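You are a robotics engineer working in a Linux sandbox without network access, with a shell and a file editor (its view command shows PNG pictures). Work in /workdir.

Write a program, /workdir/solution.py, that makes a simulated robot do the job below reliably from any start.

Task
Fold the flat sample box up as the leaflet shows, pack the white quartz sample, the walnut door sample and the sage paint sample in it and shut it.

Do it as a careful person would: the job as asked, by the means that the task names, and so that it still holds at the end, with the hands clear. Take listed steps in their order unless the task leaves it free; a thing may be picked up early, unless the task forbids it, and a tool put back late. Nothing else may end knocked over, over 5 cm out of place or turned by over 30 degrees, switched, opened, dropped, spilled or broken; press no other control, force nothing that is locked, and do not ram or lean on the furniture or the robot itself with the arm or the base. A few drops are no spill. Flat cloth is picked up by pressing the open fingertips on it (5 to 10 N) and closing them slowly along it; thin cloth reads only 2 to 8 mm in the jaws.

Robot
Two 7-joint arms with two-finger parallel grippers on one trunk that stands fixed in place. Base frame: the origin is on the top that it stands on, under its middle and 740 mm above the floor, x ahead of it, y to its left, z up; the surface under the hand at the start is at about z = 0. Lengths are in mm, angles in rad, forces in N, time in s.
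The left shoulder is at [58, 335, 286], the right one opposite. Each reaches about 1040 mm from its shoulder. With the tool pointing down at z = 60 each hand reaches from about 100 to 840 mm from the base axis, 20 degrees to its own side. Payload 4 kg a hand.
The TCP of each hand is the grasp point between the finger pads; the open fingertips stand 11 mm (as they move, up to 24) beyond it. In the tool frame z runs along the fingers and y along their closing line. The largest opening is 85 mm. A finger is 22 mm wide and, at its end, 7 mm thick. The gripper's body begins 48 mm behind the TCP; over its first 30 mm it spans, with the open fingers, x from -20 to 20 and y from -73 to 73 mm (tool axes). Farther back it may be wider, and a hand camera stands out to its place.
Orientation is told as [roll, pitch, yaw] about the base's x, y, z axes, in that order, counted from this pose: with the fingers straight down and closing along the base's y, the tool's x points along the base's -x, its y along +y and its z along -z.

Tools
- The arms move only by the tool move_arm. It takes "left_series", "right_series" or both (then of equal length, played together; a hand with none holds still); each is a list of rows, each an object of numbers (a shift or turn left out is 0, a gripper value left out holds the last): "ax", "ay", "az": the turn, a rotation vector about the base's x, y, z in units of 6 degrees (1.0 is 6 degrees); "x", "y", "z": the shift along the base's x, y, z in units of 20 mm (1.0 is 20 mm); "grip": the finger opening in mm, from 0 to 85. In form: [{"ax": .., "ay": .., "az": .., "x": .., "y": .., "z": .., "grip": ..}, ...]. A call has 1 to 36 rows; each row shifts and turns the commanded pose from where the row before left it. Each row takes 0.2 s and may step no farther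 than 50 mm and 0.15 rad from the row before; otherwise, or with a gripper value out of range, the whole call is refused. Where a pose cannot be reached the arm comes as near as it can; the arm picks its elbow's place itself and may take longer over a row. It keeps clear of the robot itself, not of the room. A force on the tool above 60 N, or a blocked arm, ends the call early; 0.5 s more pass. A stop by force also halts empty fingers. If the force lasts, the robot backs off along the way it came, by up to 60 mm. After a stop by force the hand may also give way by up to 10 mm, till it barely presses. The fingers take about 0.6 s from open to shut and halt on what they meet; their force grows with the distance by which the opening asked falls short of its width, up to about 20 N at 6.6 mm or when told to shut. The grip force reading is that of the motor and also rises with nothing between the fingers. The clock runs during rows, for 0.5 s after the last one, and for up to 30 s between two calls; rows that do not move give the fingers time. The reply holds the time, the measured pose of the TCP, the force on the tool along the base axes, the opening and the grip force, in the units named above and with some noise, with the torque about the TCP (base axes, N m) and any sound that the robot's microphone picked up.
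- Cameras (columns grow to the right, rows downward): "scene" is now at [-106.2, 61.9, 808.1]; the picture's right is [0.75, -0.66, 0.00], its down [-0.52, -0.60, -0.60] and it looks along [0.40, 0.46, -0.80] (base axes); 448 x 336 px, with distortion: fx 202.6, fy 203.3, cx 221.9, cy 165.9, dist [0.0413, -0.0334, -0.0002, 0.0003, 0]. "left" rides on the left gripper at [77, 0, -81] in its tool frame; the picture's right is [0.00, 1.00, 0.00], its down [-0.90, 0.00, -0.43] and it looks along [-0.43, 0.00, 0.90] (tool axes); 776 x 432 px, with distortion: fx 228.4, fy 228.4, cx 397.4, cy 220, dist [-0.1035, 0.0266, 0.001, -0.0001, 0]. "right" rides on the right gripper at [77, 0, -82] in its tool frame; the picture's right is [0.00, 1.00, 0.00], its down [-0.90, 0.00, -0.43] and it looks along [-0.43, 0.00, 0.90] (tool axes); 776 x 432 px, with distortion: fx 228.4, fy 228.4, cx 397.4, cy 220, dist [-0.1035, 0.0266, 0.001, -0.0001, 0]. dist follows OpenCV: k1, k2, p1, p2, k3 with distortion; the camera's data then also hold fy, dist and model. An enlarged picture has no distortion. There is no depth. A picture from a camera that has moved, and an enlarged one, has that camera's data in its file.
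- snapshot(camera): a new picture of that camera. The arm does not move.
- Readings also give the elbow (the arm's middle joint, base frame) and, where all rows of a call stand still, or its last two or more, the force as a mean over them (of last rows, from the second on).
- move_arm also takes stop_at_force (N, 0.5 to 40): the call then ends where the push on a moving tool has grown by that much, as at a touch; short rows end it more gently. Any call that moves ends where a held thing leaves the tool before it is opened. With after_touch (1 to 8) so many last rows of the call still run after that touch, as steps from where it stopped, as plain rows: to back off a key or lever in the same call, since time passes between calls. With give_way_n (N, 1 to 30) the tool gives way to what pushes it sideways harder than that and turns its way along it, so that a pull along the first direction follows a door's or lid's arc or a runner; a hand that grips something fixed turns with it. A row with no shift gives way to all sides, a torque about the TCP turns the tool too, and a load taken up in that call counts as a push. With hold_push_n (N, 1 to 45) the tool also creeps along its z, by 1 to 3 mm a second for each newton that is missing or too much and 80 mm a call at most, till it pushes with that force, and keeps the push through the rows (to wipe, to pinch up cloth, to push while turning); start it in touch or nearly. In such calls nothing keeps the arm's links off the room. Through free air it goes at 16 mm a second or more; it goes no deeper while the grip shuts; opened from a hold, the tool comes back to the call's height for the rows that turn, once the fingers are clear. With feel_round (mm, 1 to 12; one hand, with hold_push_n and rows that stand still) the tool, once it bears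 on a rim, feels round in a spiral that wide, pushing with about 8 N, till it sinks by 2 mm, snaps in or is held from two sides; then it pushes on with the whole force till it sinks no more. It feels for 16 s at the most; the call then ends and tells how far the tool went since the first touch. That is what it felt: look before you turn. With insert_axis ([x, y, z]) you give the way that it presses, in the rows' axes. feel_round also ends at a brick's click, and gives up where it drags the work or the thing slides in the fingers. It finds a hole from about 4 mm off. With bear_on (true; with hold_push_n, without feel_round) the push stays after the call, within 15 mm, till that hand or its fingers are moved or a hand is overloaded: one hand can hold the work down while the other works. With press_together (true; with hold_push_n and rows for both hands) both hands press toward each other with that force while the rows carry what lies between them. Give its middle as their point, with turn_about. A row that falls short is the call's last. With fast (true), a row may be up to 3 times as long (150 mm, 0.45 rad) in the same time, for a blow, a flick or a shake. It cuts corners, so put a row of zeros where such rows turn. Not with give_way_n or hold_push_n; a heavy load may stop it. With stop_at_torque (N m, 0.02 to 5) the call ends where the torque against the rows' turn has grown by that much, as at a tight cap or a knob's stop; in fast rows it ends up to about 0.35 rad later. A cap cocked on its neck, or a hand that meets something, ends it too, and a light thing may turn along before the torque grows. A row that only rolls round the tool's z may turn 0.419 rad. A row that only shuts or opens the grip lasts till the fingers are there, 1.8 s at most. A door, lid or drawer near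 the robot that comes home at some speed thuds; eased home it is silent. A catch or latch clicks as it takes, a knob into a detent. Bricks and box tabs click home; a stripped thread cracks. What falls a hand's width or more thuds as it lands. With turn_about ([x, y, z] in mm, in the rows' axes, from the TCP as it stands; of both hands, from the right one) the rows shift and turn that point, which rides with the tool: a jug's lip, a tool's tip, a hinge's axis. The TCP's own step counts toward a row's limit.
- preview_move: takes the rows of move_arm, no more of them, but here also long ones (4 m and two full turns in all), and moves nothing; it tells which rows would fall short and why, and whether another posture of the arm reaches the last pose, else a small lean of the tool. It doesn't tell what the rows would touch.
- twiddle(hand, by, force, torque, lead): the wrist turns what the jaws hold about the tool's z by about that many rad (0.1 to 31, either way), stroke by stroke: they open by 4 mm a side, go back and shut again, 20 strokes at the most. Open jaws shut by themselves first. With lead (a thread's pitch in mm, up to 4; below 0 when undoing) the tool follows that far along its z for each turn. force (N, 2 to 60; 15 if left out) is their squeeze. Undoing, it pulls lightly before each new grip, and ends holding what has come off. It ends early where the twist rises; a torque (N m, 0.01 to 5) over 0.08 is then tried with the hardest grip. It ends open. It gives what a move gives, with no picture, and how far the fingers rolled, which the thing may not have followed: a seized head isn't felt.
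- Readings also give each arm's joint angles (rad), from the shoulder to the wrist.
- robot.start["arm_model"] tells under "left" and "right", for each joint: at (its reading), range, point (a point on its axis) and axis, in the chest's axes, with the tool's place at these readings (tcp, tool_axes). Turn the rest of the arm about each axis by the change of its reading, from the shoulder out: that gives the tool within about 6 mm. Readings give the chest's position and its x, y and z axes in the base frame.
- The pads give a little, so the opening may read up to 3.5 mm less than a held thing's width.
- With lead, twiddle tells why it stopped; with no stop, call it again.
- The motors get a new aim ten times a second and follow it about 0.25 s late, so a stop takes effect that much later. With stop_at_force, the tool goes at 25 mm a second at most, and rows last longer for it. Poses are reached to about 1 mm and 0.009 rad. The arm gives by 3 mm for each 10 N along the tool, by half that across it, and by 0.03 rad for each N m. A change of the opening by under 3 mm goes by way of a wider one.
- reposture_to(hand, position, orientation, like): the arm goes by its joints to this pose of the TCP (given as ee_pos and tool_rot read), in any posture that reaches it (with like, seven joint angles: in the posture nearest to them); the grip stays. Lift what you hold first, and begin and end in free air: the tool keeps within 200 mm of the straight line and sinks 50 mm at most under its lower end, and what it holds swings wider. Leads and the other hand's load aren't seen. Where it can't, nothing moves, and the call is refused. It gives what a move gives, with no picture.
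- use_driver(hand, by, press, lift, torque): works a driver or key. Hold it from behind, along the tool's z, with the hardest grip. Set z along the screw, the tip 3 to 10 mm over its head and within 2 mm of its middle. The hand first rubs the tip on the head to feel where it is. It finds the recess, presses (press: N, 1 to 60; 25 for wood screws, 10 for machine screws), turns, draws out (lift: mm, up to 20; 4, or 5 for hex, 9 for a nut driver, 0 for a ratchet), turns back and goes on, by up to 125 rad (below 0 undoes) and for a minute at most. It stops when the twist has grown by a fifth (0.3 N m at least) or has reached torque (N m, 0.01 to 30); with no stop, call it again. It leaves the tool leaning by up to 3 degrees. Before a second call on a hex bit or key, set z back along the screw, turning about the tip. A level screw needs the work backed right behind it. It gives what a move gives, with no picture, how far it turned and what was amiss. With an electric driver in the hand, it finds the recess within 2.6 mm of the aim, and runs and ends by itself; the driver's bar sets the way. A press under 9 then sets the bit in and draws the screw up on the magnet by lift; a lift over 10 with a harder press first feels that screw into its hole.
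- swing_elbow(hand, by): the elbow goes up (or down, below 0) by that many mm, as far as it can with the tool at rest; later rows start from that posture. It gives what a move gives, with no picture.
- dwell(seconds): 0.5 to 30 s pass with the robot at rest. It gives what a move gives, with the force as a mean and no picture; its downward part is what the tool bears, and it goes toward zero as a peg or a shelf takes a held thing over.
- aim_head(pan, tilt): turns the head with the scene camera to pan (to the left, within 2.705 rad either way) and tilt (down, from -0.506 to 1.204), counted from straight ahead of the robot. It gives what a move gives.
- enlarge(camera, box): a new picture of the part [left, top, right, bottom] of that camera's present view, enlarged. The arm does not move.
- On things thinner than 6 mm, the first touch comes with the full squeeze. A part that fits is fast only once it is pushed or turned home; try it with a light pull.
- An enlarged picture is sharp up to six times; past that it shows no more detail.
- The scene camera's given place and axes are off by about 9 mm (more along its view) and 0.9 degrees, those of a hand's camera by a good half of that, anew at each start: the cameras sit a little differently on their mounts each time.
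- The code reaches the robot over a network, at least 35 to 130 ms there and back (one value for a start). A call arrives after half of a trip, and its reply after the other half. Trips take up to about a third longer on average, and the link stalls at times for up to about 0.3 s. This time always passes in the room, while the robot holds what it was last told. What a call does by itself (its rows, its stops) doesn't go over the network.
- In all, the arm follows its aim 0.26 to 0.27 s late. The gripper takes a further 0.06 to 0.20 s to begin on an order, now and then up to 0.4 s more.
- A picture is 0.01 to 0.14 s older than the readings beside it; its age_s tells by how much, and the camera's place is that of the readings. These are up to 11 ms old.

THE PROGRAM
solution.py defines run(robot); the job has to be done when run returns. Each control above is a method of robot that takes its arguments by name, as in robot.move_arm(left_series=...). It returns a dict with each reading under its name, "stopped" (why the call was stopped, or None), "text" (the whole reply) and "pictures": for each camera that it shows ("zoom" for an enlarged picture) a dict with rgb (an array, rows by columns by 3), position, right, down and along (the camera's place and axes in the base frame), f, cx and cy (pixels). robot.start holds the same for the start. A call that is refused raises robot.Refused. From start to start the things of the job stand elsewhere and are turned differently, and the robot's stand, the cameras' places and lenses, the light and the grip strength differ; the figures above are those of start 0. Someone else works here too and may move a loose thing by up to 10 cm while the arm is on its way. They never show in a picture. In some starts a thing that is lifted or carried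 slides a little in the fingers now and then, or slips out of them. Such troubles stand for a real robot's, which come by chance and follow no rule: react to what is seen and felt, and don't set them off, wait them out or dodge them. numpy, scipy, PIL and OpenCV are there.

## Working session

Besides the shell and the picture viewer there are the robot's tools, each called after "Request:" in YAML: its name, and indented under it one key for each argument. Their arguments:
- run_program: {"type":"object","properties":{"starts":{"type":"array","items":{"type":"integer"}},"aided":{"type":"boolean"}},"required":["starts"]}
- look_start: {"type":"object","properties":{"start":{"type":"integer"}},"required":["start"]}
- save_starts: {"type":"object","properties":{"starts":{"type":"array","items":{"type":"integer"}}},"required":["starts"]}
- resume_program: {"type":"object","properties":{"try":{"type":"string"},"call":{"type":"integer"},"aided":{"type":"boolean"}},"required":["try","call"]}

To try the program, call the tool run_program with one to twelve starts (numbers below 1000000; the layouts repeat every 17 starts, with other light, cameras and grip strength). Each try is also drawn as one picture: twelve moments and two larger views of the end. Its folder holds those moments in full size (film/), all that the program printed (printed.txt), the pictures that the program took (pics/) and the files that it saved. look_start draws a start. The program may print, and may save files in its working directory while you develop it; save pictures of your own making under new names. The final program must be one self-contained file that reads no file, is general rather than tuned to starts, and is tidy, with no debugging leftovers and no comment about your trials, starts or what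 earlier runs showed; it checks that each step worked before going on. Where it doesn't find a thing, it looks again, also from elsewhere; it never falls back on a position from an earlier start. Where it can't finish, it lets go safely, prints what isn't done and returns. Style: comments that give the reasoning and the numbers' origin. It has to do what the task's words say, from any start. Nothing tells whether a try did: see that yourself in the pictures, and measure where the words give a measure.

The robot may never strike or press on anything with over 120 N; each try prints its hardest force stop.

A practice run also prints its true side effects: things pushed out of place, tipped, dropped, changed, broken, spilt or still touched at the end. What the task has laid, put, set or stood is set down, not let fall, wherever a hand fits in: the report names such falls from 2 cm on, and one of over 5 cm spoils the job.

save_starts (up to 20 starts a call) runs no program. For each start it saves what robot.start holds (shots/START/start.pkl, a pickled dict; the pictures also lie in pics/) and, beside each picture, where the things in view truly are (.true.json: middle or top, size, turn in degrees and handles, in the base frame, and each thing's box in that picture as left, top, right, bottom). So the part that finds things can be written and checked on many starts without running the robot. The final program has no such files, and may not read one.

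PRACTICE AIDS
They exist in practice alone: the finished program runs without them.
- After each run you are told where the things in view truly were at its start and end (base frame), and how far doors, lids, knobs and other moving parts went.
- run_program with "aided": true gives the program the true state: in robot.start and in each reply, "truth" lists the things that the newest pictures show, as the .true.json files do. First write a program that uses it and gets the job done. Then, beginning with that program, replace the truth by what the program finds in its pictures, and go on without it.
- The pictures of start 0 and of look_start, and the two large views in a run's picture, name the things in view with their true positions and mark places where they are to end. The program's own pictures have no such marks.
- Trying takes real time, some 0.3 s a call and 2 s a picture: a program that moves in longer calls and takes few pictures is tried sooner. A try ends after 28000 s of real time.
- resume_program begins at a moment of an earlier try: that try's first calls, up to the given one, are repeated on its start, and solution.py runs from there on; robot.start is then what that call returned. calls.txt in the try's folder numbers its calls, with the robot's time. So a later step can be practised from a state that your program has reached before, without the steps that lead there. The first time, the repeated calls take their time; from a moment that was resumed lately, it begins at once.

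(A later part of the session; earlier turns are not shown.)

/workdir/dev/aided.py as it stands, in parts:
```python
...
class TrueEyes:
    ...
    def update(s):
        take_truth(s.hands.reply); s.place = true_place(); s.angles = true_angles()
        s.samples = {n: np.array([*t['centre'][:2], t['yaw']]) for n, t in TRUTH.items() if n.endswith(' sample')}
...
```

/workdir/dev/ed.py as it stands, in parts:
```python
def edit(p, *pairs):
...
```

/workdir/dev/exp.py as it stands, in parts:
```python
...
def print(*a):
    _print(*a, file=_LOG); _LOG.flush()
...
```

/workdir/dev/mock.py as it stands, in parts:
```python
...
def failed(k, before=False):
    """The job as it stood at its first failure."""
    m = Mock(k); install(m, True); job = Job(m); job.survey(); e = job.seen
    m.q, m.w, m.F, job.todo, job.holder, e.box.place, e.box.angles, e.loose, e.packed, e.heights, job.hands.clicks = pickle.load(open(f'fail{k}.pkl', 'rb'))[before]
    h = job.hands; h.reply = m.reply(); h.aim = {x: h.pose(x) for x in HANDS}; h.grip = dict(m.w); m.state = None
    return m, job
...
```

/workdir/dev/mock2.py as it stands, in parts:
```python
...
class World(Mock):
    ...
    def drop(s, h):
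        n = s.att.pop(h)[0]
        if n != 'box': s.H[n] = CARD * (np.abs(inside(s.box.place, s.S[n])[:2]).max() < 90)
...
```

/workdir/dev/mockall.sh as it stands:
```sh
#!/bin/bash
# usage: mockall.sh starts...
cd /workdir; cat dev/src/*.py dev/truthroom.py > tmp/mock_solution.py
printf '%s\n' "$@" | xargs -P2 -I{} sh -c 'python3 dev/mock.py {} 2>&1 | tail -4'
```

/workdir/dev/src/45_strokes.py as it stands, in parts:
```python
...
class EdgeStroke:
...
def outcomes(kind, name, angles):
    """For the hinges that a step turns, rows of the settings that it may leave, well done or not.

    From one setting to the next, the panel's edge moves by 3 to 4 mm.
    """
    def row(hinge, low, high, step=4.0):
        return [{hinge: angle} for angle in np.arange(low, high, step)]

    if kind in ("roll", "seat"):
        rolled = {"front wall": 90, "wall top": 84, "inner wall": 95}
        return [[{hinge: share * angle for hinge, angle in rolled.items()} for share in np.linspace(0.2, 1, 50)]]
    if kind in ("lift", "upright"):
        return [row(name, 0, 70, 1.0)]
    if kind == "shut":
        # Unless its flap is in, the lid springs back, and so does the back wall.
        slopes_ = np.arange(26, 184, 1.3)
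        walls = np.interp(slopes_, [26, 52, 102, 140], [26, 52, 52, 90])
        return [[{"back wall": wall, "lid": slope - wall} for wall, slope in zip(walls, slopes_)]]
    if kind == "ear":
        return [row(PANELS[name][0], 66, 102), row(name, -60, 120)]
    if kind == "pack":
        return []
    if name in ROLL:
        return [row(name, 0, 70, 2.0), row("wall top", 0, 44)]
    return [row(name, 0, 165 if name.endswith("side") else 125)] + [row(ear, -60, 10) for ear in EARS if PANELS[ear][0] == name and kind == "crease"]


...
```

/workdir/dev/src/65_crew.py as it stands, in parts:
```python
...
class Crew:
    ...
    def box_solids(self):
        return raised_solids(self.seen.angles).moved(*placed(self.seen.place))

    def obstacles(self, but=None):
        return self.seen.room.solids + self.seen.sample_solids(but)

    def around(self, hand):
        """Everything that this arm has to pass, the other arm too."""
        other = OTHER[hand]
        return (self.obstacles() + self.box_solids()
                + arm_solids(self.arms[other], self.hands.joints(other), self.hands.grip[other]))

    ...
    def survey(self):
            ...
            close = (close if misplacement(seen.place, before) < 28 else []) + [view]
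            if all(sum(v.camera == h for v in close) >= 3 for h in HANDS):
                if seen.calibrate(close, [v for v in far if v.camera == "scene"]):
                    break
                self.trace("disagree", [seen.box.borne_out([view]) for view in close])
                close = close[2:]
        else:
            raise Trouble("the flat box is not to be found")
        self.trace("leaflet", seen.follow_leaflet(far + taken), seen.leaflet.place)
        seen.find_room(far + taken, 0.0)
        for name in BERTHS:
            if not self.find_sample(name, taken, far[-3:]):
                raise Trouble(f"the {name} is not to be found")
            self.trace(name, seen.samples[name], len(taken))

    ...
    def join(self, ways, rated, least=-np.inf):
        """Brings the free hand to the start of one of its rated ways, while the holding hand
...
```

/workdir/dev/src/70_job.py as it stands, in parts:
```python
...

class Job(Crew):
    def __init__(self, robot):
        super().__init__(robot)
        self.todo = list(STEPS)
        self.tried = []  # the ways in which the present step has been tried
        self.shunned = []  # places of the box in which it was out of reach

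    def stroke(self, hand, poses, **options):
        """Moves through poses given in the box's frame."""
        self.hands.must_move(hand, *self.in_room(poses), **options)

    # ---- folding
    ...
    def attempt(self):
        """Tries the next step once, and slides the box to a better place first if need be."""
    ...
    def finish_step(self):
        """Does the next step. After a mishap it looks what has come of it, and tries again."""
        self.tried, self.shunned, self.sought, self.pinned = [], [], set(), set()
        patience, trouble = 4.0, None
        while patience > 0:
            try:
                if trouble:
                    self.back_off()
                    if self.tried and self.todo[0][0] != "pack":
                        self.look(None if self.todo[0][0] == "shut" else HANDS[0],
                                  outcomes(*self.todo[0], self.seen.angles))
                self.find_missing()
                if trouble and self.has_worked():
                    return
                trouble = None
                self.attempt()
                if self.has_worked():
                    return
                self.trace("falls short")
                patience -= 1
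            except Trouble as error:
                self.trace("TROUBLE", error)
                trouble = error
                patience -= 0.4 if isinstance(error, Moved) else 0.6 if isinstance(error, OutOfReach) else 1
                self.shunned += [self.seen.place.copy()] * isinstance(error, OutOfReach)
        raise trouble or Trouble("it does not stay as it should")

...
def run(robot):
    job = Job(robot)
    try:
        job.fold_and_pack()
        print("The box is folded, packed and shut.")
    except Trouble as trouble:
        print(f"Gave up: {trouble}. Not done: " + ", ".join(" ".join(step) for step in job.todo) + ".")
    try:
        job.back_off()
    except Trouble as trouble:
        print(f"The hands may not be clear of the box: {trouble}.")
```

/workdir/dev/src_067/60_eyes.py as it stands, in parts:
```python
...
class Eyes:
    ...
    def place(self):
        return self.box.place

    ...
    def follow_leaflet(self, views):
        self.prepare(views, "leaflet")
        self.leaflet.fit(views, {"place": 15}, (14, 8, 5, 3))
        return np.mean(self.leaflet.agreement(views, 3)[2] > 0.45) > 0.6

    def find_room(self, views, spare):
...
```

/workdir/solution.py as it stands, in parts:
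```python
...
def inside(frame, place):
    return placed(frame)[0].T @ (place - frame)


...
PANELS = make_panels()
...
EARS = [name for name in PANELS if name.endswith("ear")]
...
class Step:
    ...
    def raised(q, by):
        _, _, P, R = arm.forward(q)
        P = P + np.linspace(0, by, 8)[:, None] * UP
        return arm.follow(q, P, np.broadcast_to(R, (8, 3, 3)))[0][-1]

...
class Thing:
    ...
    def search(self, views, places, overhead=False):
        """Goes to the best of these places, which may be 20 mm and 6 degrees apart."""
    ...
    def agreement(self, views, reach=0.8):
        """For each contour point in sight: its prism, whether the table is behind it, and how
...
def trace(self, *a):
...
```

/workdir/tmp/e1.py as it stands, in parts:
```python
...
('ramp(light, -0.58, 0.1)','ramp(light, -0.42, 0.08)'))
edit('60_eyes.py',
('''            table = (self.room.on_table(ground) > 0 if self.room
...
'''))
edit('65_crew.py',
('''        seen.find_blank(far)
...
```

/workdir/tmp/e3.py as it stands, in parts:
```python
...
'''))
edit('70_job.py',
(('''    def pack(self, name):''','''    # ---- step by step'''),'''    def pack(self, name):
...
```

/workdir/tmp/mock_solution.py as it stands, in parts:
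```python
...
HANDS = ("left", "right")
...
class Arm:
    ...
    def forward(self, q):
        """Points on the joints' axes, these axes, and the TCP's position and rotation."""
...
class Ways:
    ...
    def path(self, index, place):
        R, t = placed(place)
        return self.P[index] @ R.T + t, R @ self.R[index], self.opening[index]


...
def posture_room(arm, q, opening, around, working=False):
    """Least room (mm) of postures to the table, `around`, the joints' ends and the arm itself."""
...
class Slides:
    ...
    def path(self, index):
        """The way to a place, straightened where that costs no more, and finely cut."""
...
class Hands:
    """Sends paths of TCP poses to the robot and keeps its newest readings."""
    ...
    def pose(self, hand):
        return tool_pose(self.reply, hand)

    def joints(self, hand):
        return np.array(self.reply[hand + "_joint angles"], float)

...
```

Request:
run_program:
  starts: [64]
  aided: true

```text
start 64: the program ran to its end; ended at 336 s after 186 calls; force stops 0; side effects: none; picture: runs/068_start64/film.png
truly, at the start (base frame, mm): flat sample box middle [256.0, 413.0, 2.0], turned 139.0 degrees; white quartz sample middle [448.0, 584.0, 10.0], turned -25.0 degrees; flat sample box inside top [255.0, 411.0, 3.0], turned 139.0 degrees; walnut door sample middle [584.0, 490.0, 10.0], turned -141.0 degrees; sage paint sample middle [661.0, 383.0, 10.0], turned -157.0 degrees; sample box leaflet middle [392.0, 92.0, 133.0], turned -134.0 degrees; flat sample box wall top middle [354.0, 527.0, 2.0], turned to -0.0 degrees (shut 90.0, open 0.0); flat sample box inner wall middle [373.0, 549.0, 2.0], turned to 0.0 degrees (shut 90.0, open 0.0); flat sample box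 front wall middle [336.0, 505.0, 2.0], turned to -0.0 degrees (shut 90.0, open 0.0); flat sample box left front ear middle [424.0, 429.0, 2.0], turned to -0.0 degrees (shut 90.0, open 0.0); flat sample box right front ear middle [247.0, 582.0, 2.0], turned to -0.0 degrees (shut 90.0, open 0.0); flat sample box left side middle [345.0, 336.0, 2.0], turned to 0.0 degrees (shut 90.0, open 0.0); flat sample box right side middle [167.0, 489.0, 2.0], turned to 0.0 degrees (shut 90.0, open 0.0); flat sample box left lid wing middle [179.0, 159.0, 2.0], turned to 0.0 degrees (shut 90.0, open 0.0); flat sample box left back ear middle [265.0, 244.0, 2.0], turned to 0.0 degrees (shut 90.0, open 0.0); flat sample box back wall middle [176.0, 320.0, 2.0], turned to -0.0 degrees (shut 90.0, open 0.0)
truly, at the end (base frame, mm): flat sample box middle [246.0, 393.0, 2.0], turned 137.0 degrees; white quartz sample middle [446.0, 524.0, 10.0], turned -38.0 degrees; flat sample box inside top [245.0, 392.0, 3.0], turned 137.0 degrees; walnut door sample middle [659.0, 478.0, 10.0], turned -137.0 degrees; sage paint sample middle [667.0, 383.0, 10.0], turned -157.0 degrees; flat sample box left front ear middle [415.0, 403.0, 2.0], turned to 0.0 degrees (shut 90.0, open 0.0); flat sample box inner wall middle [369.0, 524.0, 2.0], turned to -0.0 degrees (shut 90.0, open 0.0); flat sample box wall top middle [350.0, 504.0, 2.0], turned to -0.0 degrees (shut 90.0, open 0.0); flat sample box front wall middle [330.0, 483.0, 2.0], turned to 0.0 degrees (shut 90.0, open 0.0); sample box leaflet middle [392.0, 92.0, 133.0], turned -134.0 degrees; flat sample box left side middle [332.0, 313.0, 2.0], turned to 0.0 degrees (shut 90.0, open 0.0)
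truly, parts that move: flat sample box wall top turns from 90 (shut) to 0 (open) degrees: -0 at the start, -0 to -0 on the way, -0 at the end; flat sample box inner wall turns from 90 (shut) to 0 (open) degrees: 0 at the start, 0 to 0 on the way, -0 at the end; flat sample box front wall turns from 90 (shut) to 0 (open) degrees: -0 at the start, -0 to -0 on the way, 0 at the end; flat sample box left front ear turns from 90 (shut) to 0 (open) degrees: -0 at the start, -0 to -0 on the way, 0 at the end; flat sample box right front ear turns from 90 (shut) to 0 (open) degrees: -0 at the start, -0 to -0 on the way, 0 at the end; flat sample box left side turns from 90 (shut) to 0 (open) degrees: 0 at the start, 0 to 0 on the way, 0 at the end; flat sample box right side turns from 90 (shut) to 0 (open) degrees: 0 at the start, 0 to 0 on the way, -0 at the end; flat sample box left lid wing turns from 90 (shut) to 0 (open) degrees: 0 at the start, 0 to 0 on the way, 0 at the end
The box is folded, packed and shut.
```

```bash
cd /workdir; cut -c1-220 runs/068_start64/log.txt | sed -n 1,80p
```

```text
    6 first [ 400.   90. -132.] [260.  415.   49.5] [1020.  308.  252.  444.]
   19 close [261.6 417.4  48.9]
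   38 close [250.  412.2  49.5]
   69 close [252.6 407.1  49. ]
   81 close [262.1 414.7  49.4]
   84 close [259.5 406.2  49. ]
   96 close [250.9 410.2  49.6]
   96 leaflet True [ 392.    90.6 -133.6]
   96 white quartz sample [446.6 580.3 154.7] 6
   96 walnut door sample [583.1 489.2  39.2] 6
   96 sage paint sample [660.4 379.7  22.8] 6
way white quartz sample left ((0, 0), 330, 0, 0) stroke [ -2.8 -34.9   0. ] seen True box=256,413,49t0 WH=448,584,-25z10 WA=584,490,-141z10 SA=661,383,-157z10
  111 on it l tip=255,-34,20 e=0,0,0 F=-3,1,10 w=0 oF=0,0,0 
  113 dragged l tip=232,-54,20 e=0,0,0 F=4,3,10 w=0 oF=0,0,0 lfe=0 rfe=0 wt=0 box=253,406,49t0 WH=448,554,-26z10
  135 missing white quartz sample True 
moved by [  1.3 -27.7  -0.5]
way walnut door sample left ((0, 0), 30, 38, 180) stroke [-12.3 -32.8   0. ] seen True 
  149 on it l tip=271,-198,27 e=0,0,0 F=-2,2,11 w=0 oF=0,0,0 
  151 dragged l tip=241,-212,26 e=0,0,0 F=1,1,10 w=0 oF=1,0,0 WA=575,460,-139z10
  167 missing walnut door sample True 
moved by [ -7.5 -30.2   2.2]
way sage paint sample left ((0, 0), 270, 27, 180) stroke [-19.8 -28.9   0. ] seen True 
  196 on it l tip=243,-325,25 e=0,0,0 F=-3,2,10 w=0 oF=0,0,1 
  198 dragged l tip=212,-330,25 e=0,0,0 F=4,-1,9 w=0 oF=0,0,0 SA=646,356,-158z10
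  232 missing sage paint sample True SA=645,356,-158z10
moved by [-15.1 -24.6  -0.7]
way white quartz sample left ((0, 0), 240, 38, 180) stroke [ -3.  -34.9   0. ] seen True 
  246 on it l tip=231,-53,27 e=0,0,0 F=-1,0,9 w=0 oF=-1,0,0 
  248 dragged l tip=205,-74,27 e=0,0,0 F=2,1,9 w=0 oF=1,0,0 bw=0 fw=0 rfe=0 box=246,393,47t0 WH=446,524,-38z10
  265 missing white quartz sample True 
moved by [ -2.2 -29.4 -12.3]
way walnut door sample left ((0, 0), 300, 0, 0) stroke [-12.5 -32.7   0. ] seen True 
  274 on it l tip=244,-210,0 e=0,0,0 F=-3,3,10 w=0 oF=-1,1,0 WA=659,478,-137z10
  276 dragged l tip=218,-222,0 e=0,0,0 F=5,3,12 w=0 oF=1,0,0 
  302 missing walnut door sample True 
moved by [84.  18.   2.1]
way sage paint sample left ((0, 0), 330, 14, 180) stroke [19.9 28.8 -0. ] seen True 
  316 on it l tip=212,-331,22 e=0,0,0 F=-1,1,11 w=0 oF=0,-1,0 
  319 dragged l tip=247,-329,22 e=0,0,0 F=-4,0,10 w=0 oF=-1,0,1 SA=667,383,-157z10
  332 missing sage paint sample True 
moved by [21.2 27.3  0.3]
END 332.3 
```

```bash
cd /workdir; time dev/mockall.sh 0 1 2 3 4 5 6 7 8 9 10 11 12 14 15 16 | cut -c1-420
```

```text
0 cr2r cr37 (sal) [503,-52,-51]l ea130l ea153l st175l ea193r ea235r st253r cr293l ro331l se372l cr395 (sal) [686,132,-36]r cr483r cr523l li560l up607r pa662 (whl) pa697 (wal) pa725 (sal) sh767l The box is folded, packed and shut. calls 375 cpu 17
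1 cr2 (sal) <drag -60,40> <drag -20,20>l cr120 (whr) (sal) [259,99,26] (whr)l ea302 (whl)r ea371l st427r ea450r ea489r st551r cr571r ro614 (whl) (war) (sal) [339,299,63]l se782l cr804r cr838r cr889r li936r up976r pa1027 (whl) pa1068 (war) pa1106 (sal) sh1142l The box is folded, packed and shut. calls 573 cpu 27
2 cr2 (sal) <drag -20,0>r cr84 (whl) (wal) [523,-13,-45]l ea191l ea210l st230l ea245l ea287r st328r cr358l ro396 (whl) (wal) (sal) [438,44,165]r se555r cr576l cr607l cr648r li685l up719l pa766 (whl) pa811 (wal) pa850 (sal) sh884l The box is folded, packed and shut. calls 432 cpu 24
3 cr2 (wal)r cr76 (whr) (sal) [322,-13,-309]l ea202l ea226l st263r ea287l ea323r st367l cr394l ro435l se476r cr509 (wal) (sar) !!the right hand was stopped: out of reach (mock)r cr651l cr682l li740r up789r pa837 (whr) pa869 (wal) pa905 (sar) sh936l The box is folded, packed and shut. calls 469 cpu 27
4 cr2l cr44r ea94 [323,40,0]r ea159l st206r ea233l ea271r st319r cr344l ro373l se406r cr425 (wal) [606,40,-15]r cr503r cr559l li617r up663r pa723 (whl) pa747 (wal) pa770 (sal) sh792l The box is folded, packed and shut. calls 395 cpu 19
5 cr2l cr35r ea78 (wal) [565,16,-22]l ea160l st182l ea197l ea235r st286l cr321l ro362 [508,-12,-7]l se422l cr441r cr475r cr519 [466,-83,23]r li573r up622r pa673 (whl) pa698 (wal) pa727 (sal) sh753l The box is folded, packed and shut. calls 385 cpu 19
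6 cr2r cr39 (sal) [472,-27,-47] (whl)l ea149l ea173l st202l ea222r ea265r st282r cr322l ro361l se400l cr422 [571,157,-40]r cr470r cr502l li555l up594r pa635 (whl) pa667 (wal) pa693 (sal) sh713l The box is folded, packed and shut. calls 340 cpu 17
8 cr2 (whl)r cr71 (sal) [537,-55,-28]l ea171l ea189l st211l ea227l ea263r st322l cr350l ro392l se438l cr460 [622,86,-28]r cr500r cr536l li584l up633r pa697 (whl) pa725 (wal) pa750 (sal) sh774l The box is folded, packed and shut. calls 386 cpu 15
7 cr2 (whl)r cr65 (sal) [507,42,-37]l ea147 !!the arms cannot get at it [549,-29,-60]l ea214l st239l ea261r ea301r st319l cr351l ro398 (wal) [464,-57,15]l se494l cr521r cr559r cr609r li670r up715r pa766 (whl) pa795 (wal) pa828 (sal) sh859l The box is folded, packed and shut. calls 428 cpu 24
9 cr2 (sal)l cr77r ea124 [477,-120,-117]l ea182l st207l ea233r ea265l st314l cr332r ro365r se389r cr414 [660,120,-35]r cr477r cr514l li552l up599r pa648 (whl^) pa680 (wal) pa706 (sal) sh725l The box is folded, packed and shut. calls 356 cpu 17
10 cr2r cr35 (whl) [554,-53,-33]l ea129l ea151l st170l ea185l ea220r st262l cr292l ro331 [497,-110,20]l se401l cr423r cr460 !!the arms cannot get at it [271,4,-168]l cr546r li580l up614l pa657 (whl) pa695 (wal^) !!no hand can take it to the box (wal) [525,-25,-138] (wal) pa803 (sal) sh830l The box is folded, packed and shut. calls 430 cpu 29
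11 cr2 (whl) <drag -20,20>r cr89 (sal) [501,-68,-40]l ea176l ea195l st218l ea233r ea276r st293r cr334l ro372l se413l cr434 (wal) [684,-54,5]r cr516 (wal) [642,45,-25]r cr610l li642l up687r pa747 (whl) pa771 (wal) pa810 (sal) sh831l The box is folded, packed and shut. calls 416 cpu 19
14 cr2 (wal)r cr76 (whl) [493,-15,-42]l ea179l ea195l st212l ea235r ea268r st292r cr326l ro366l se410l cr433 [592,56,-12]r cr482r cr516l li556r up597r pa646 (whl) pa692 (wal) pa713 (sal) sh740l The box is folded, packed and shut. calls 351 cpu 17
15 cr2 (wal)r cr75 (whl) [608,-105,-60] (whl)l ea195l ea224l st251l ea282r ea314r st341l cr373l ro427 [523,-105,22]l se501l cr522r cr559 [410,-76,22]l cr617r li673r up720r pa752 (whr) pa796 (wal) pa829 (sal) (sar) sh885l The box is folded, packed and shut. calls 457 cpu 20
12 cr2r cr47 (wal) [532,-43,-33]l ea123l ea140l st162l ea178l ea215r st262l cr292 (sal)l ro354 (whl) (wal) (sal) [462,56,162] !!the right arm finds no route [419,13,170] !!the right arm finds no route [448,-15,-153]r se560r cr579 (whl)l cr640 (wal) [264,28,-168]l cr738r li777l up816l pa858 (whl) pa894 (wal) (war) pa959 (sal) sh1000l The box is folded, packed and shut. calls 507 cpu 50
16 cr2r cr46 (wal) (sal) [520,-24,-36]l ea158l ea175l st197l ea213l ea249r st295r cr327l ro363 [534,-38,2]l se434l cr455r cr494 [619,103,-36]r cr542l li580l up622r pa669 (whl) pa710 (wal) pa745 (sal) sh767l The box is folded, packed and shut. calls 385 cpu 20
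real	3m9.152s
user	5m58.676s
sys	0m6.320s
```

```bash
cd /workdir; cat > /tmp/d4.py <<'E'
import sys; sys.path.insert(0,'/workdir/dev')
from mock import *
m,job=failed(12); h=job.hands; e=job.seen
print(e.place, job.todo[0], job.holder,{x:(h.pose(x)[0],h.joints(x).round(2)) for x in HANDS})
for x in HANDS: print(x,posture_room(job.arms[x],h.joints(x),h.grip[x],job.around(x)),posture_room(job.arms[x],h.joints(x),h.grip[x],job.obstacles()+job.box_solids()))
it=Hands.travel
def travel(self,hand,goal,around,*a,**k):
    t=time.time(); r=it(self,hand,goal,around,*a,**k); print('travel',hand,goal.round(1),job.arms[hand].forward(goal)[2],'room',posture_room(job.arms[hand],goal,0,around),r,round(time.time()-t,1)); return r
Hands.travel=travel
try: job.attempt()
except Trouble as t: print(t)
E
dev/py /tmp/d4.py; sed -i 's/failed(12)/failed(3)/' /tmp/d4.py; dev/py /tmp/d4.py
```

```text
[ 366.   287.  -152.5] ('roll', 'front wall') left {'left': (array([379.1, 293.8,  29.7]), array([-0.5,  1. , -0.6,  1.7,  0.2,  1.1, -0.6])), 'right': (array([-314.5, -231.1,  428.2]), array([ 2.9,  0. , -0. ,  1.5, -0. ,  1.4,  0.9]))}
left 8.623737855736127 8.623737855736127
right 24.35223388671875 24.35223388671875
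score 48.81979339599609
travel right [ 1.7  0.6  0.   1.9 -2.2 -0.6 -0.4] [149.5 174.3  97.7] room 25.230117797851562 True 1.6
look 1
way right (0, 0, 1)
[ 402.  207. -309.] ('crease', 'lid flap') None {'left': (array([262.8, 125.4, 644.3]), array([ 0.8, -0.2,  0. ,  1. ,  0. ,  1.9, -1.6])), 'right': (array([451.8, 266.7, 104.4]), array([ 1. ,  1.2,  0. ,  0.3, -0. ,  1.6, -1.7]))}
left 24.530807495117188 24.530807495117188
right 27.442230224609375 27.442230224609375
score 66.14028610229492
travel right [ 0.3  0.  -0.   1.5 -0.   1.4 -1.7] [ 434.3 -228.4  428.3] room 24.472930908203125 True 0.0
travel left [ 0.8  0.4  0.   2.1  0.   0.6 -2.3] [291.9  71.  102. ] room 24.853408813476562 True 0.0
look 1
travel right [ 0.7  0.5 -1.   2.4 -2.3 -0.8 -1.4] [ 142.4 -105.7  103. ] room 25.065231323242188 True 0.2
look 1
way right (0, 12, 1)Traceback (most recent call last):
  File "/tmp/d4.py", line 10, in <module>
    try: job.attempt()
         ~~~~~~~~~~~^^
  File "/workdir/tmp/mock_solution.py", line 3243, in attempt
    self.trace("way", hand, choice)
    ~~~~~~~~~~^^^^^^^^^^^^^^^^^^^^^
  File "/workdir/dev/mock.py", line 58, in trace
    if a[0] == 'way': out[-1] += a[1][0]; self.hands.clicks += 2 * (self.todo[0][0] == 'seat')
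                      ~~~^^^^
IndexError: list index out of range
Traceback (most recent call last):
  File "/tmp/d4.py", line 10, in <module>
    try: job.attempt()
         ~~~~~~~~~~~^^
  File "/workdir/tmp/mock_solution.py", line 3243, in attempt
    self.trace("way", hand, choice)
    ~~~~~~~~~~^^^^^^^^^^^^^^^^^^^^^
  File "/workdir/dev/mock.py", line 58, in trace
    if a[0] == 'way': out[-1] += a[1][0]; self.hands.clicks += 2 * (self.todo[0][0] == 'seat')
                      ~~~^^^^
IndexError: list index out of range
```

```bash
cd /workdir; grep -h " leaflet \(True\|False\)" runs/0[56]*/log.txt | awk '{print $3}' | sort | uniq -c; cat dev/src/55_view.py
```

```text
     36 True
      9 [


# --------------------------------------------------------------------------- pictures

GRID = 4  # pixels between the rays that tell what hides what


class Prisms:
    """Convex outlines with a thickness: the box's panels, the leaflet's sheet."""

    def __init__(self, outlines, thickness, spacing):
        self.planes = np.tile([0.0, 0, 0, 1], (len(outlines), max(map(len, outlines)) + 2, 1))
        rows = []
        for part, corners in enumerate(outlines):
            self.planes[part, :2] = [(0, 0, 1, thickness), (0, 0, -1, 0)]
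            corners = corners * [1, 1, 0]
            for k, (a, b) in enumerate(zip(corners, np.roll(corners, -1, 0))):
                rim = unit(np.cross(b - a, UP))
                rim *= np.sign(rim @ (a - corners.mean(0)))
                self.planes[part, k + 2] = *rim, rim @ a
                count = int(np.linalg.norm(b - a) / spacing)
                rows += [(part, a + (b - a) * (i + 0.5) / count + (face > 0) * thickness * UP, rim, face * UP)
                         for i in range(count) for face in (-1, 1)]
        # Points along the edges, with the normals of the two faces that meet there.
        self.part, self.point, self.rim, self.face = (np.array(column) for column in zip(*rows))

    def depth(self, frames, origin, rays):
        """How far each ray goes before it meets a prism."""
        normals = self.planes[..., :3] @ np.swapaxes(frames[0], 1, 2)
        ahead = self.planes[..., 3] + np.einsum("npi,ni->np", normals, frames[1] - origin)
        facing = np.einsum("npi,ki->pnk", normals, rays, optimize=True)
        reach = ahead.T[..., None] / np.where(facing == 0, 1e-9, facing)
        enter = np.where(facing < 0, reach, 0).max(0)
        return np.where(enter < np.where(facing >= 0, reach, 1e6).min(0), enter, np.inf).min(0)

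    def contours(self, frames, origin):
        """The edges that stand out against something farther off, seen from `origin`.

        For points along them: the prism, the point, the way across the edge to the outside, and
        whether no other prism is behind.
        """
        R = frames[0][self.part]
        point, rim, face = (np.einsum("kij,kj->ki", R, v) for v in (self.point, self.rim, self.face))
        point += frames[1][self.part]
        ray = unit(point - origin)
        across = np.cross(np.cross(rim, face), ray)
        keep = ((rim * ray).sum(1) * (face * ray).sum(1) < 0) & (np.linalg.norm(across, axis=1) > 0.3)
        across = unit(across * np.sign((across * (rim + face)).sum(1))[:, None])
        part, point, across = self.part[keep], point[keep], across[keep]
        beside = point + 1.2 * across - origin
        behind = self.depth(frames, origin, unit(beside))
        keep = behind > np.linalg.norm(beside, axis=1) + 8
        part, point, across, behind = part[keep], point[keep], across[keep], behind[keep]
        farther = self.depth(frames, origin, unit(point + 5 * across - origin))
        return part, point, across, np.isinf(behind) & np.isinf(farther)


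def sphere_depth(centres, radii, origin, rays):
    """How far each ray goes before it meets a sphere, leaving out those round its origin."""
    centres = np.float32(centres - origin)
    squared = (centres ** 2).sum(1) - np.float32(radii) ** 2
    ahead = centres[squared > 200] @ np.float32(rays.T)
    chord = ahead ** 2 - squared[squared > 200, None]
    return np.where((chord > 0) & (ahead > 0), ahead - np.sqrt(np.abs(chord)), np.inf).min(0, initial=np.inf)


def ramp(values, middle, width):
    return np.clip((values - middle) / width, -1, 1)


class View:
    """One picture, with its camera's place and what is known to stand in its way."""

    def __init__(self, camera, picture, mount, spheres):
        self.camera, self.mount = camera, mount  # the mount's error: a shift and a turn
        self.position = np.array(picture["position"], float)
        self.given = Rotation.from_matrix(np.column_stack(
            [picture[axis] for axis in ("right", "down", "along")])).as_matrix()
        self.focal = np.array([picture["f"], picture.get("fy", picture["f"])], float)
        self.centre = np.array([picture["cx"], picture["cy"]], float)
        self.lens = np.array(picture.get("dist", np.zeros(5)), float)
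        self.log = np.log(cv2.GaussianBlur(np.float32(picture["rgb"]), (0, 0), 0.7) + 4)
        self.size = np.array(self.log.shape[1::-1])
        pixels = np.stack(np.meshgrid(*(np.arange(0.0, n, GRID) for n in self.size)), -1)
        self.shape = pixels.shape[:2]
        self.own_rays = self.rays_through(pixels)
        self.widest = float((self.own_rays[:, 2] ** -2).max() - 1)
        self.robot = sphere_depth(*spheres, self.origin, self.rays)
        self.free = self.bare = self.tones = self.likenesses = None

    @property
    def origin(self):
        return self.position + self.given @ self.mount[:3]

    @property
    def axes(self):
        return self.given @ Rotation.from_rotvec(self.mount[3:]).as_matrix()

    @property
    def rays(self):
        return self.own_rays @ self.axes.T

    def rays_through(self, pixels):
        """The rays through pixels, in the camera's own axes."""
        matrix = np.column_stack([np.vstack([np.diag(self.focal), (0, 0)]), (*self.centre, 1)])
        flat = cv2.undistortPoints(np.float64(pixels).reshape(-1, 1, 2), matrix, self.lens)[:, 0]
        return unit(np.column_stack([flat, np.ones(len(flat))]))

    def ground(self, pixels=None, height=0.0):
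        """Where the rays, or those through these pixels, come down to a height."""
        rays = self.rays if pixels is None else self.rays_through(pixels) @ self.axes.T
        return self.origin + rays * ((self.origin[2] - height) / np.maximum(-rays[:, 2:], 1e-3))

    def prepare(self, depth, table, grey):
        """Notes how far each ray gets, and which end on the table, whose colour is `grey`.

        If `table` is None, the thing to be seen stands out against anything, as against the table.
        """
        depth = np.minimum(depth, self.robot).reshape(self.shape)
        self.free = ndimage.minimum_filter(np.float32(np.minimum(depth, 1e4)), 3)
        self.bare = np.float32(self.free > 0 if table is None
                               else (self.free == 1e4) & table.reshape(self.shape))
        self.tones, self.likenesses = tones(self.log) - np.float32(grey), {}

    def project(self, points):
        """Pixels of points; far outside the picture for those behind the camera."""
        x, y, z = np.moveaxis(np.float32(points - self.origin) @ np.float32(self.axes), -1, 0)
        x, y = x / np.maximum(z, 1), y / np.maximum(z, 1)
        r = np.minimum(x * x + y * y, self.widest)
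        k1, k2, p1, p2, k3 = self.lens.tolist()
        radial = 1 + r * (k1 + r * (k2 + r * k3))
        bent = np.stack([x * radial + 2 * p1 * x * y + p2 * (r + 2 * x * x),
                         y * radial + 2 * p2 * x * y + p1 * (r + 2 * y * y)], -1)
        return np.where(((z > 1) & (r < self.widest))[..., None],
                        bent * np.float32(self.focal) + np.float32(self.centre), np.float32(-99))

    def sample(self, image, points, scale=1):
        """Values of an image at points of the room; zero outside the picture."""
        pixels = self.project(points).reshape(-1, 2) / np.float32(scale)
        padded = np.pad(pixels, ((0, -len(pixels) % 1024 or 1024), (0, 0))).reshape(-1, 1024, 2)
        values = cv2.remap(image, padded, None, cv2.INTER_LINEAR)
        return values.reshape(-1, *image.shape[2:])[:len(pixels)].reshape(points.shape[:-1] + image.shape[2:])

    def free_depth(self, points):
        """How far the sight is free toward each point; nought near the picture's border."""
        pixels = np.round(self.project(points) / GRID).astype(int)
        within = ((pixels > 0) & (pixels < np.array(self.shape[::-1]) - 1)).all(-1)
        pixels[~within] = 0
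        return np.where(within, self.free[pixels[..., 1], pixels[..., 0]], 0)

    def sees(self, points):
        return self.free_depth(points) > np.linalg.norm(points - self.origin, axis=-1)

    def contours(self, prisms, frames):
        """Those of the prisms' contours that are in sight; the last tells if the table is behind."""
        part, point, across, alone = prisms.contours(frames, self.origin)
        keep = self.sees(point + 3 * across) & self.sees(point - 3 * across)
        bare = alone & (self.sample(self.bare, point + 4 * across, GRID) > 0.9)
        return part[keep], point[keep], across[keep], bare[keep]

    def likeness(self, kind):
        """For each pixel, from -1 to 1, whether it has the colour of that kind of thing.

        Against the table's grey, the tones (warmth, redness, lightness) are about: card (0.44, 0, 0),
        paper (0.12, 0, 0.34), quartz (0, 0, 0.45), walnut (0.38, 0.2, -0.2), sage (-0.1, -0.32, -0.2).
        Shadows on the table go down to a lightness of -0.35; the grey carpet below has -0.6.
        """
        if kind in self.likenesses:
            return self.likenesses[kind]
        warmth, redness, light = np.moveaxis(self.tones, -1, 0)
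        tests = {"card": lambda: (ramp(warmth, 0.23, 0.2), ramp(-redness, -0.14, 0.03)),
                 "paper": lambda: (ramp(light + warmth, 0.24, 0.15), ramp(-warmth, -0.3, 0.05)),
                 "table": lambda: (ramp(-np.abs(warmth + 0.03), -0.2, 0.05), ramp(light, -0.42, 0.08),
                                   ramp(-np.abs(redness), -0.15, 0.05)),
                 "white": lambda: (light / 0.22 - np.maximum(warmth - 0.15, 0) / 0.08,),
                 "walnut": lambda: (ramp(redness, 0.1, 0.06), ramp(warmth, 0.15, 0.1)),
                 "sage": lambda: (ramp(-redness, 0.14, 0.09), ramp(-warmth, -0.2, 0.1))}
        return self.likenesses.setdefault(kind, np.min(tests[kind](), 0))

    def evidence(self, kind):
        """The likeness, but nought where something else is known to be in the way."""
        hidden = cv2.resize(np.float32(self.free < 1e4), None, fx=GRID, fy=GRID)
        return self.likeness(kind) * (hidden[:self.size[1], :self.size[0]] < 0.5)

    def edge_profiles(self, likeness, contours, reach):
        """Across each contour point: offsets (mm), and how much of an edge is there (0 to 1).

        Against the table it is the drop in likeness, elsewhere any step in colour.
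        """
        _, point, across, bare = contours
        pixel = np.linalg.norm(point - self.origin, axis=1) / self.focal[0]
        step = np.maximum(0.6 * pixel, 0.45)
        count = int(np.ceil(np.median(reach / step))) + 4 if len(step) else 5
        offsets = step[:, None] * np.arange(-count, count + 1)
        points = point[:, None] + offsets[..., None] * across[:, None]
        kernel = np.array([1, 1.5, 1.2, 0, -1.2, -1.5, -1]) / 3.7
        drop = ndimage.correlate1d(self.sample(likeness, points), kernel, 1) / 1.3
        change = ndimage.correlate1d(self.sample(self.log, points), kernel, 1)
        strength = np.where(bare[:, None], drop, 1.3 * np.tanh(np.linalg.norm(change, axis=-1) / 0.5))
        return offsets[:, 3:-3], (strength * ndimage.minimum_filter1d(self.sees(points), 7, 1))[:, 3:-3]

    def find_edges(self, likeness, contours, reach):
        """For each contour point the offset (mm) of the best edge nearby, and its strength."""
        offsets, strength = self.edge_profiles(likeness, contours, reach)
        rows, inner = np.arange(len(offsets)), slice(1, -1)
        peaks = (strength[:, inner] >= strength[:, :-2]) & (strength[:, inner] > strength[:, 2:])
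        rated = strength[:, inner] * peaks * (1 - 0.4 * (offsets[:, inner] / offsets[:, -1:]) ** 2)
        best = rated.argmax(1) + 1
        before, at, after_ = (strength[rows, best + k] for k in (-1, 0, 1))
        share = 0.5 * (before - after_) / np.minimum(before - 2 * at + after_, -1e-6)
        return (offsets[rows, best] + np.clip(share, -0.5, 0.5) * (offsets[:, 1] - offsets[:, 0]),
                at * peaks[rows, best - 1])


def tones(log):
    """Warmth, redness and lightness from the logarithms of red, green and blue."""
    return log @ np.float32([[1, 0, -1], [1.2, -2, 0.8], [1 / 3] * 3]).T


def lattice(centre, reach, step):
    """Places round a place: within (x, y, yaw) of it, so far apart."""
    axes = [np.arange(-int(r / s), int(r / s) + 1) * s for r, s in zip(reach, step)]
    return centre + np.stack(np.meshgrid(*axes, indexing="ij"), -1).reshape(-1, 3)


def probe(view, image, points, weights, places):
    """A weighted sum of an image's values at points of a thing, for each place where it might be."""
    parts = np.array_split(places, len(places) * len(points) // 50000 + 1)
    return np.concatenate([view.sample(image, on_places(points, part)) @ weights for part in parts])


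def best_apart(places, scores, count):
    """The best places, leaving out near neighbours of better ones."""
    scores, found = scores.astype(float), []
    for _ in range(count):
        found.append(places[scores.argmax()])
        apart = places - found[-1]
        scores[np.hypot(np.hypot(*apart[:, :2].T), 3 * wrap(apart[:, 2])) < 45] = -np.inf
    return found


class Thing:
    """Prisms in a place on the table, which can be fitted to pictures."""

    def __init__(self, prisms, kind, own_frames, place, angles):
        self.prisms, self.kind, self.own_frames = prisms, kind, own_frames
        self.place, self.angles = np.array(place, float), dict(angles)

    def changed(self, place=None, angles=()):
        return Thing(self.prisms, self.kind, self.own_frames,
                     self.place if place is None else place, {**self.angles, **dict(angles)})

    def frames(self):
        R, t = (np.array(a) for a in zip(*self.own_frames(self.angles).values()))
        turned, shift = placed(self.place)
        return turned @ R, t @ turned.T + shift

    def depth(self, view):
        return self.prisms.depth(self.frames(), view.origin, view.rays)

    def sweep(self, views, places, gap, overhead=False):
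        """For each place, how much more of the thing's colour is just inside its outline than
        just outside: the sum over some 50 pairs of probes, `gap` mm from it, in each picture."""
        frames, (R, t), total = self.frames(), placed(self.place), np.zeros(len(places))
        for view in views:
            _, point, across, alone = self.prisms.contours(frames, t + 3000 * UP if overhead else view.origin)
            pairs = np.flatnonzero(alone)[::int(alone.sum() / 50) + 1]
            probes = np.vstack([point[pairs] + s * gap * across[pairs] for s in (-1, 1)])
            if len(pairs):
                total += probe(view, view.evidence(self.kind), (probes - t) @ R,
                               np.repeat([1, -1], len(pairs)), places)
        return total

    def search(self, views, places, overhead=False):
        """Goes to the best of these places, which may be 20 mm and 6 degrees apart."""
        found = []
        for rough in best_apart(places, self.sweep(views, places, 13, overhead), 6):
            near = lattice(rough, (20, 20, 6), (5, 5, 1.5))
            scores = self.changed(rough).sweep(views, near, 6)
            found.append((scores.max(), near[scores.argmax()]))
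        score, self.place = max(found, key=lambda pair: pair[0])
        return score

    def agreement(self, views, reach=0.8):
        """For each contour point in sight: its prism, whether the table is behind it, and how
        much of an edge the picture has within `reach` mm of it."""
        frames, found = self.frames(), []
        for view in views:
            contours = view.contours(self.prisms, frames)
            strength = view.edge_profiles(view.likeness(self.kind), contours, reach)[1].max(1)
            found.append((contours[0], contours[3], np.clip(strength, 0, 1)))
        return [np.concatenate(column) for column in zip(*found)]

    def tally(self, views, reach):
        """At how many points the pictures show its outline against the table, and at how many not."""
        _, bare, strength = self.agreement(views, reach)
        return (strength[bare] > 0.45).sum(), (strength[bare] <= 0.45).sum()

    def borne_out(self, views, reach=0.8):
        hits, misses = self.tally(views, reach)
        return hits / (hits + misses + 4)

    def turn_to_fit(self, views, options):
        """Takes that one of a row of hinge settings which the pictures bear out best; tells by how
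        many contour points it beats those that are not its near neighbours in the row.

        Where the pictures hardly tell them apart, it keeps near its present setting.
        """
        scores, changes = [], []
        for angles in options:
            _, bare, strength = self.changed(angles=angles).agreement(views, 1.8)
            scores.append(np.where(bare, 1.5 * (strength - 0.5), strength - 0.35).sum())
            changes.append(max(abs(angle - self.angles.get(name, 0)) for name, angle in angles.items()))
        best = int(np.argmax(scores - np.minimum(np.square(changes) / 36, 6)))
        self.angles.update(options[best])
        return scores[best] - np.max(scores, where=np.abs(np.arange(len(scores)) - best) > 3, initial=-99)

    def fit(self, views, doubts, reaches, cameras=(), skipped=()):
        """Moves the thing, and turns its hinges, till its contours lie on the pictures' edges.

        `doubts` says how far the place (mm) and each hinge (degrees) may be off. The mounts of
        `cameras` are corrected along with it. Tells how far each of these may then be off.
        """
        hinges = [name for name in doubts if name != "place"]
        spread = np.r_[doubts["place"] * np.array([1, 1, 0.3]), [doubts[name] for name in hinges],
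                       np.tile([6, 6, 6, 0.012, 0.012, 0.012], len(cameras))]
        mounts = {view.camera: view.mount for view in views}
        moved = np.concatenate([np.zeros(3 + len(hinges))] + [mounts[camera] for camera in cameras])
        for reach in reaches:
            J, offset, error = (np.concatenate(column) for column in zip(*(
                self.equations(view, reach, hinges, cameras, skipped) for view in views)))
            change = np.zeros(len(spread))
            for _ in range(4):
                # Neighbouring points err together, so each counts for a fifth.
                weight = 0.2 / error ** 2 / (1 + ((offset - J @ change) / np.maximum(error * 2, reach / 3)) ** 4)
                known = J.T @ (J * weight[:, None]) + np.diag(spread ** -2)
                change = np.linalg.solve(known, J.T @ (weight * offset) - moved / spread ** 2)
            moved += change
            self.place = self.place + change[:3]
            for name, by in zip(hinges, change[3:]):
                self.angles[name] = self.angles.get(name, 0.0) + by
            for camera, by in zip(cameras, change[3 + len(hinges):].reshape(-1, 6)):
                mounts[camera] += by
        left = np.sqrt(np.diag(np.linalg.inv(known)))
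        return dict(zip(hinges, left[3:]), place=np.linalg.norm(left[:3] * [1, 1, 2]) / 1.5)

    def equations(self, view, reach, hinges, cameras, skipped):
        """How each contour point moves across its edge with each unknown, how far it should, and
        how well that is known."""
        frames = self.frames()
        contours = view.contours(self.prisms, frames)
        offset, strength = view.find_edges(view.likeness(self.kind), contours, reach)
        keep = (strength > 0.45) & ~np.isin(contours[0], skipped)
        part, point, across, bare = (a[keep] for a in contours)

        def turning(axis, centre):
            return (np.cross(axis, point - centre) * across).sum(1)

        columns = [across[:, 0], across[:, 1], np.radians(turning(UP, self.place * [1, 1, 0]))]
        for name in hinges:
            R, t = (a[PANEL_NUMBER[name]] for a in frames)
            centre, _, axis = crease(name)
            columns.append(np.radians(turning(R @ axis, R @ centre + t)) * np.isin(part, riding_on(name)))
        for camera in cameras:
            columns += [-(across @ axis) * (camera == view.camera) for axis in view.axes.T]
            columns += [-turning(axis, view.origin) * (camera == view.camera) for axis in view.axes.T]
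        pixel = np.linalg.norm(point - view.origin, axis=1) / view.focal[0]
        return np.column_stack(columns), offset[keep], np.hypot(np.where(bare, 0.35, 1.4), 0.35 * pixel)
```

```bash
cd /workdir; awk 'length>120 {print FILENAME":"FNR": "length}' dev/src/*.py; awk 'length>110' dev/src/*.py | wc -l; python3 -m pyflakes --version 2>&1 | head -1
```

```text
dev/src/45_strokes.py:457: 149
16
python3.13: No module named pyflakes
```

```bash
cd /workdir; cat > dev/src/00_head.py <<'E'
"""Folds the flat sample box, packs the three samples in it and shuts it.

The steps are the leaflet's: the sides up, their ears in, the front wall rolled over the ears till
its tabs click, the lid's flap and wings creased and the back wall raised. Then the samples are
laid in, and the lid is shut with its flap and wings inside.

The table, the leaflet, the box and the samples are found by fitting their outlines to pictures.
For each fold one hand holds the box down while the other works; which hand does what, and how, is
chosen with a model of the arms and the room. Where there is no good choice, the box is first slid
to a better place. After each step the cameras measure what has come of it, and a step that has
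fallen short or was disturbed is tried again.

Lengths are in mm and forces in N. Joint angles are in rad, and other angles in degrees. A "place"
is (x, y, turn about the upright) on the table.
"""

E
cat > /tmp/e4.py <<'E'
from dev.ed import edit
edit('45_strokes.py',
 ('''    return [row(name, 0, 165 if name.endswith("side") else 125)] + [row(ear, -60, 10) for ear in EARS if PANELS[ear][0] == name and kind == "crease"]
''','''    ears = [row(ear, -60, 10) for ear in EARS if PANELS[ear][0] == name and kind == "crease"]
    return [row(name, 0, 165 if name.endswith("side") else 125), *ears]
'''),
 ('''    if kind == "shut":
        return 170''','''    if kind == "shut":  # a lid whose flap is not in springs back to less than 120 degrees
        return 170'''))
edit('60_eyes.py',
 ('''        return np.mean(self.leaflet.agreement(views, 3)[2] > 0.45) > 0.6
''',''))
edit('65_crew.py',
 ('''        self.trace("leaflet", seen.follow_leaflet(far + taken), seen.leaflet.place)
''','''        seen.follow_leaflet(far + taken)
        self.trace("leaflet", seen.leaflet.place)
'''))
edit('70_job.py',
 ('''                self.trace("falls short")
''','''                self.trace("falls short")
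                print(f"{worded(self.todo[0])}: not far enough yet.")
'''),
 ('''                trouble = error
                patience -= 0.4 if isinstance(error, Moved) else 0.6 if isinstance(error, OutOfReach) else 1
                self.shunned += [self.seen.place.copy()] * isinstance(error, OutOfReach)
''','''                print(f"{worded(self.todo[0])}: {error}.")
                # Routes are sought by lot, so one that was not found is worth a second search.
                if isinstance(error, OutOfReach) and (patience < PATIENCE or not isinstance(error, NoRoute)):
                    self.shunned.append(self.seen.place.copy())
                patience -= 0.4 if isinstance(error, Moved) else 0.6 if isinstance(error, OutOfReach) else 1
                trouble = error
'''),
 ('patience, trouble = 4.0, None','patience, trouble = PATIENCE, None'),
 ('''

class Job(Crew):
''','''PATIENCE = 6.0  # how often a step is tried; a try that never got to its stroke counts for less


def worded(step):
    kind, name = step
    return {"ear": "fold in the {}", "stand": "square the {}", "roll": "roll in the {}",
            "seat": "press home the {}", "upright": "raise the {}"}.get(kind, kind + " the {}").format(name)


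class Job(Crew):
    """The strokes of each step, and the checks and new tries that go with them."""

'''),
 ('''        print(f"Gave up: {trouble}. Not done: " + ", ".join(" ".join(step) for step in job.todo) + ".")''',
  '''        print(f"Gave up: {trouble}. Not done: {', '.join(map(worded, job.todo))}.")'''))
E
dev/py /tmp/e4.py
cat > dev/final.py <<'E'
"""Builds the tidy solution.py from dev/src: the logging statements are left out."""
import ast, glob, re, sys, builtins
src = ''.join(open(f).read() for f in sorted(glob.glob('/workdir/dev/src/*.py')))
lines = src.split('\n'); drop = set()
for n in ast.walk(ast.parse(src)):
    if isinstance(n, ast.Expr) and isinstance(n.value, ast.Call) and ast.unparse(n.value.func) in ('self.note', 'self.trace') \
            or isinstance(n, ast.Assign) and ast.unparse(n.targets[0]) == 'self.debug':
        inner = [ast.unparse(c.func) for a in (n.value.args if isinstance(n, ast.Expr) else []) for c in ast.walk(a) if isinstance(c, ast.Call)]
        assert set(inner) <= {'len', 'inside', 'self.ease', 'seen.box.borne_out'}, inner
        drop.update(range(n.lineno - 1, n.end_lineno))
out = '\n'.join(l for i, l in enumerate(lines) if i not in drop)
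tree = ast.parse(out)
assert not re.search(r'\b(trace|note|debug|truth)\(|\.debug|pickle|open\(', out)
words = re.findall(r'\w+', out)
for n in ast.walk(tree):
    names = [n.name] if isinstance(n, (ast.FunctionDef, ast.ClassDef)) else [a.asname or a.name for a in n.names] if isinstance(n, (ast.Import, ast.ImportFrom)) else []
    if isinstance(n, ast.Name) and isinstance(n.ctx, ast.Store): names = [n.id]
    if isinstance(n, ast.Attribute) and isinstance(n.ctx, ast.Store): names = [n.attr]
    for w in names:
        if words.count(w) < 2 and w not in ('run', '__add__'): print('unused', w, getattr(n, 'lineno', ''))
for f in ast.walk(tree):
    if isinstance(f, ast.FunctionDef):
        loads = {n.id for n in ast.walk(f) if isinstance(n, ast.Name) and isinstance(n.ctx, ast.Load)}
        stores = {n.id for n in ast.walk(f) if isinstance(n, ast.Name) and isinstance(n.ctx, ast.Store)} | {a.arg for a in f.args.args}
        if stores - loads - {'_', 'self'}: print('unused in', f.name, stores - loads - {'_', 'self'})
open(sys.argv[1] if len(sys.argv) > 1 else '/workdir/solution.py', 'w').write(out); print(out.count('\n'), 'lines')
E
python3 dev/final.py tmp/final.py
```

```text
unused in outcomes {'angles'}
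unused in lift_lid {'name'}
unused in seat_tabs {'name'}
unused in shut_lid {'name'}
3329 lines
```

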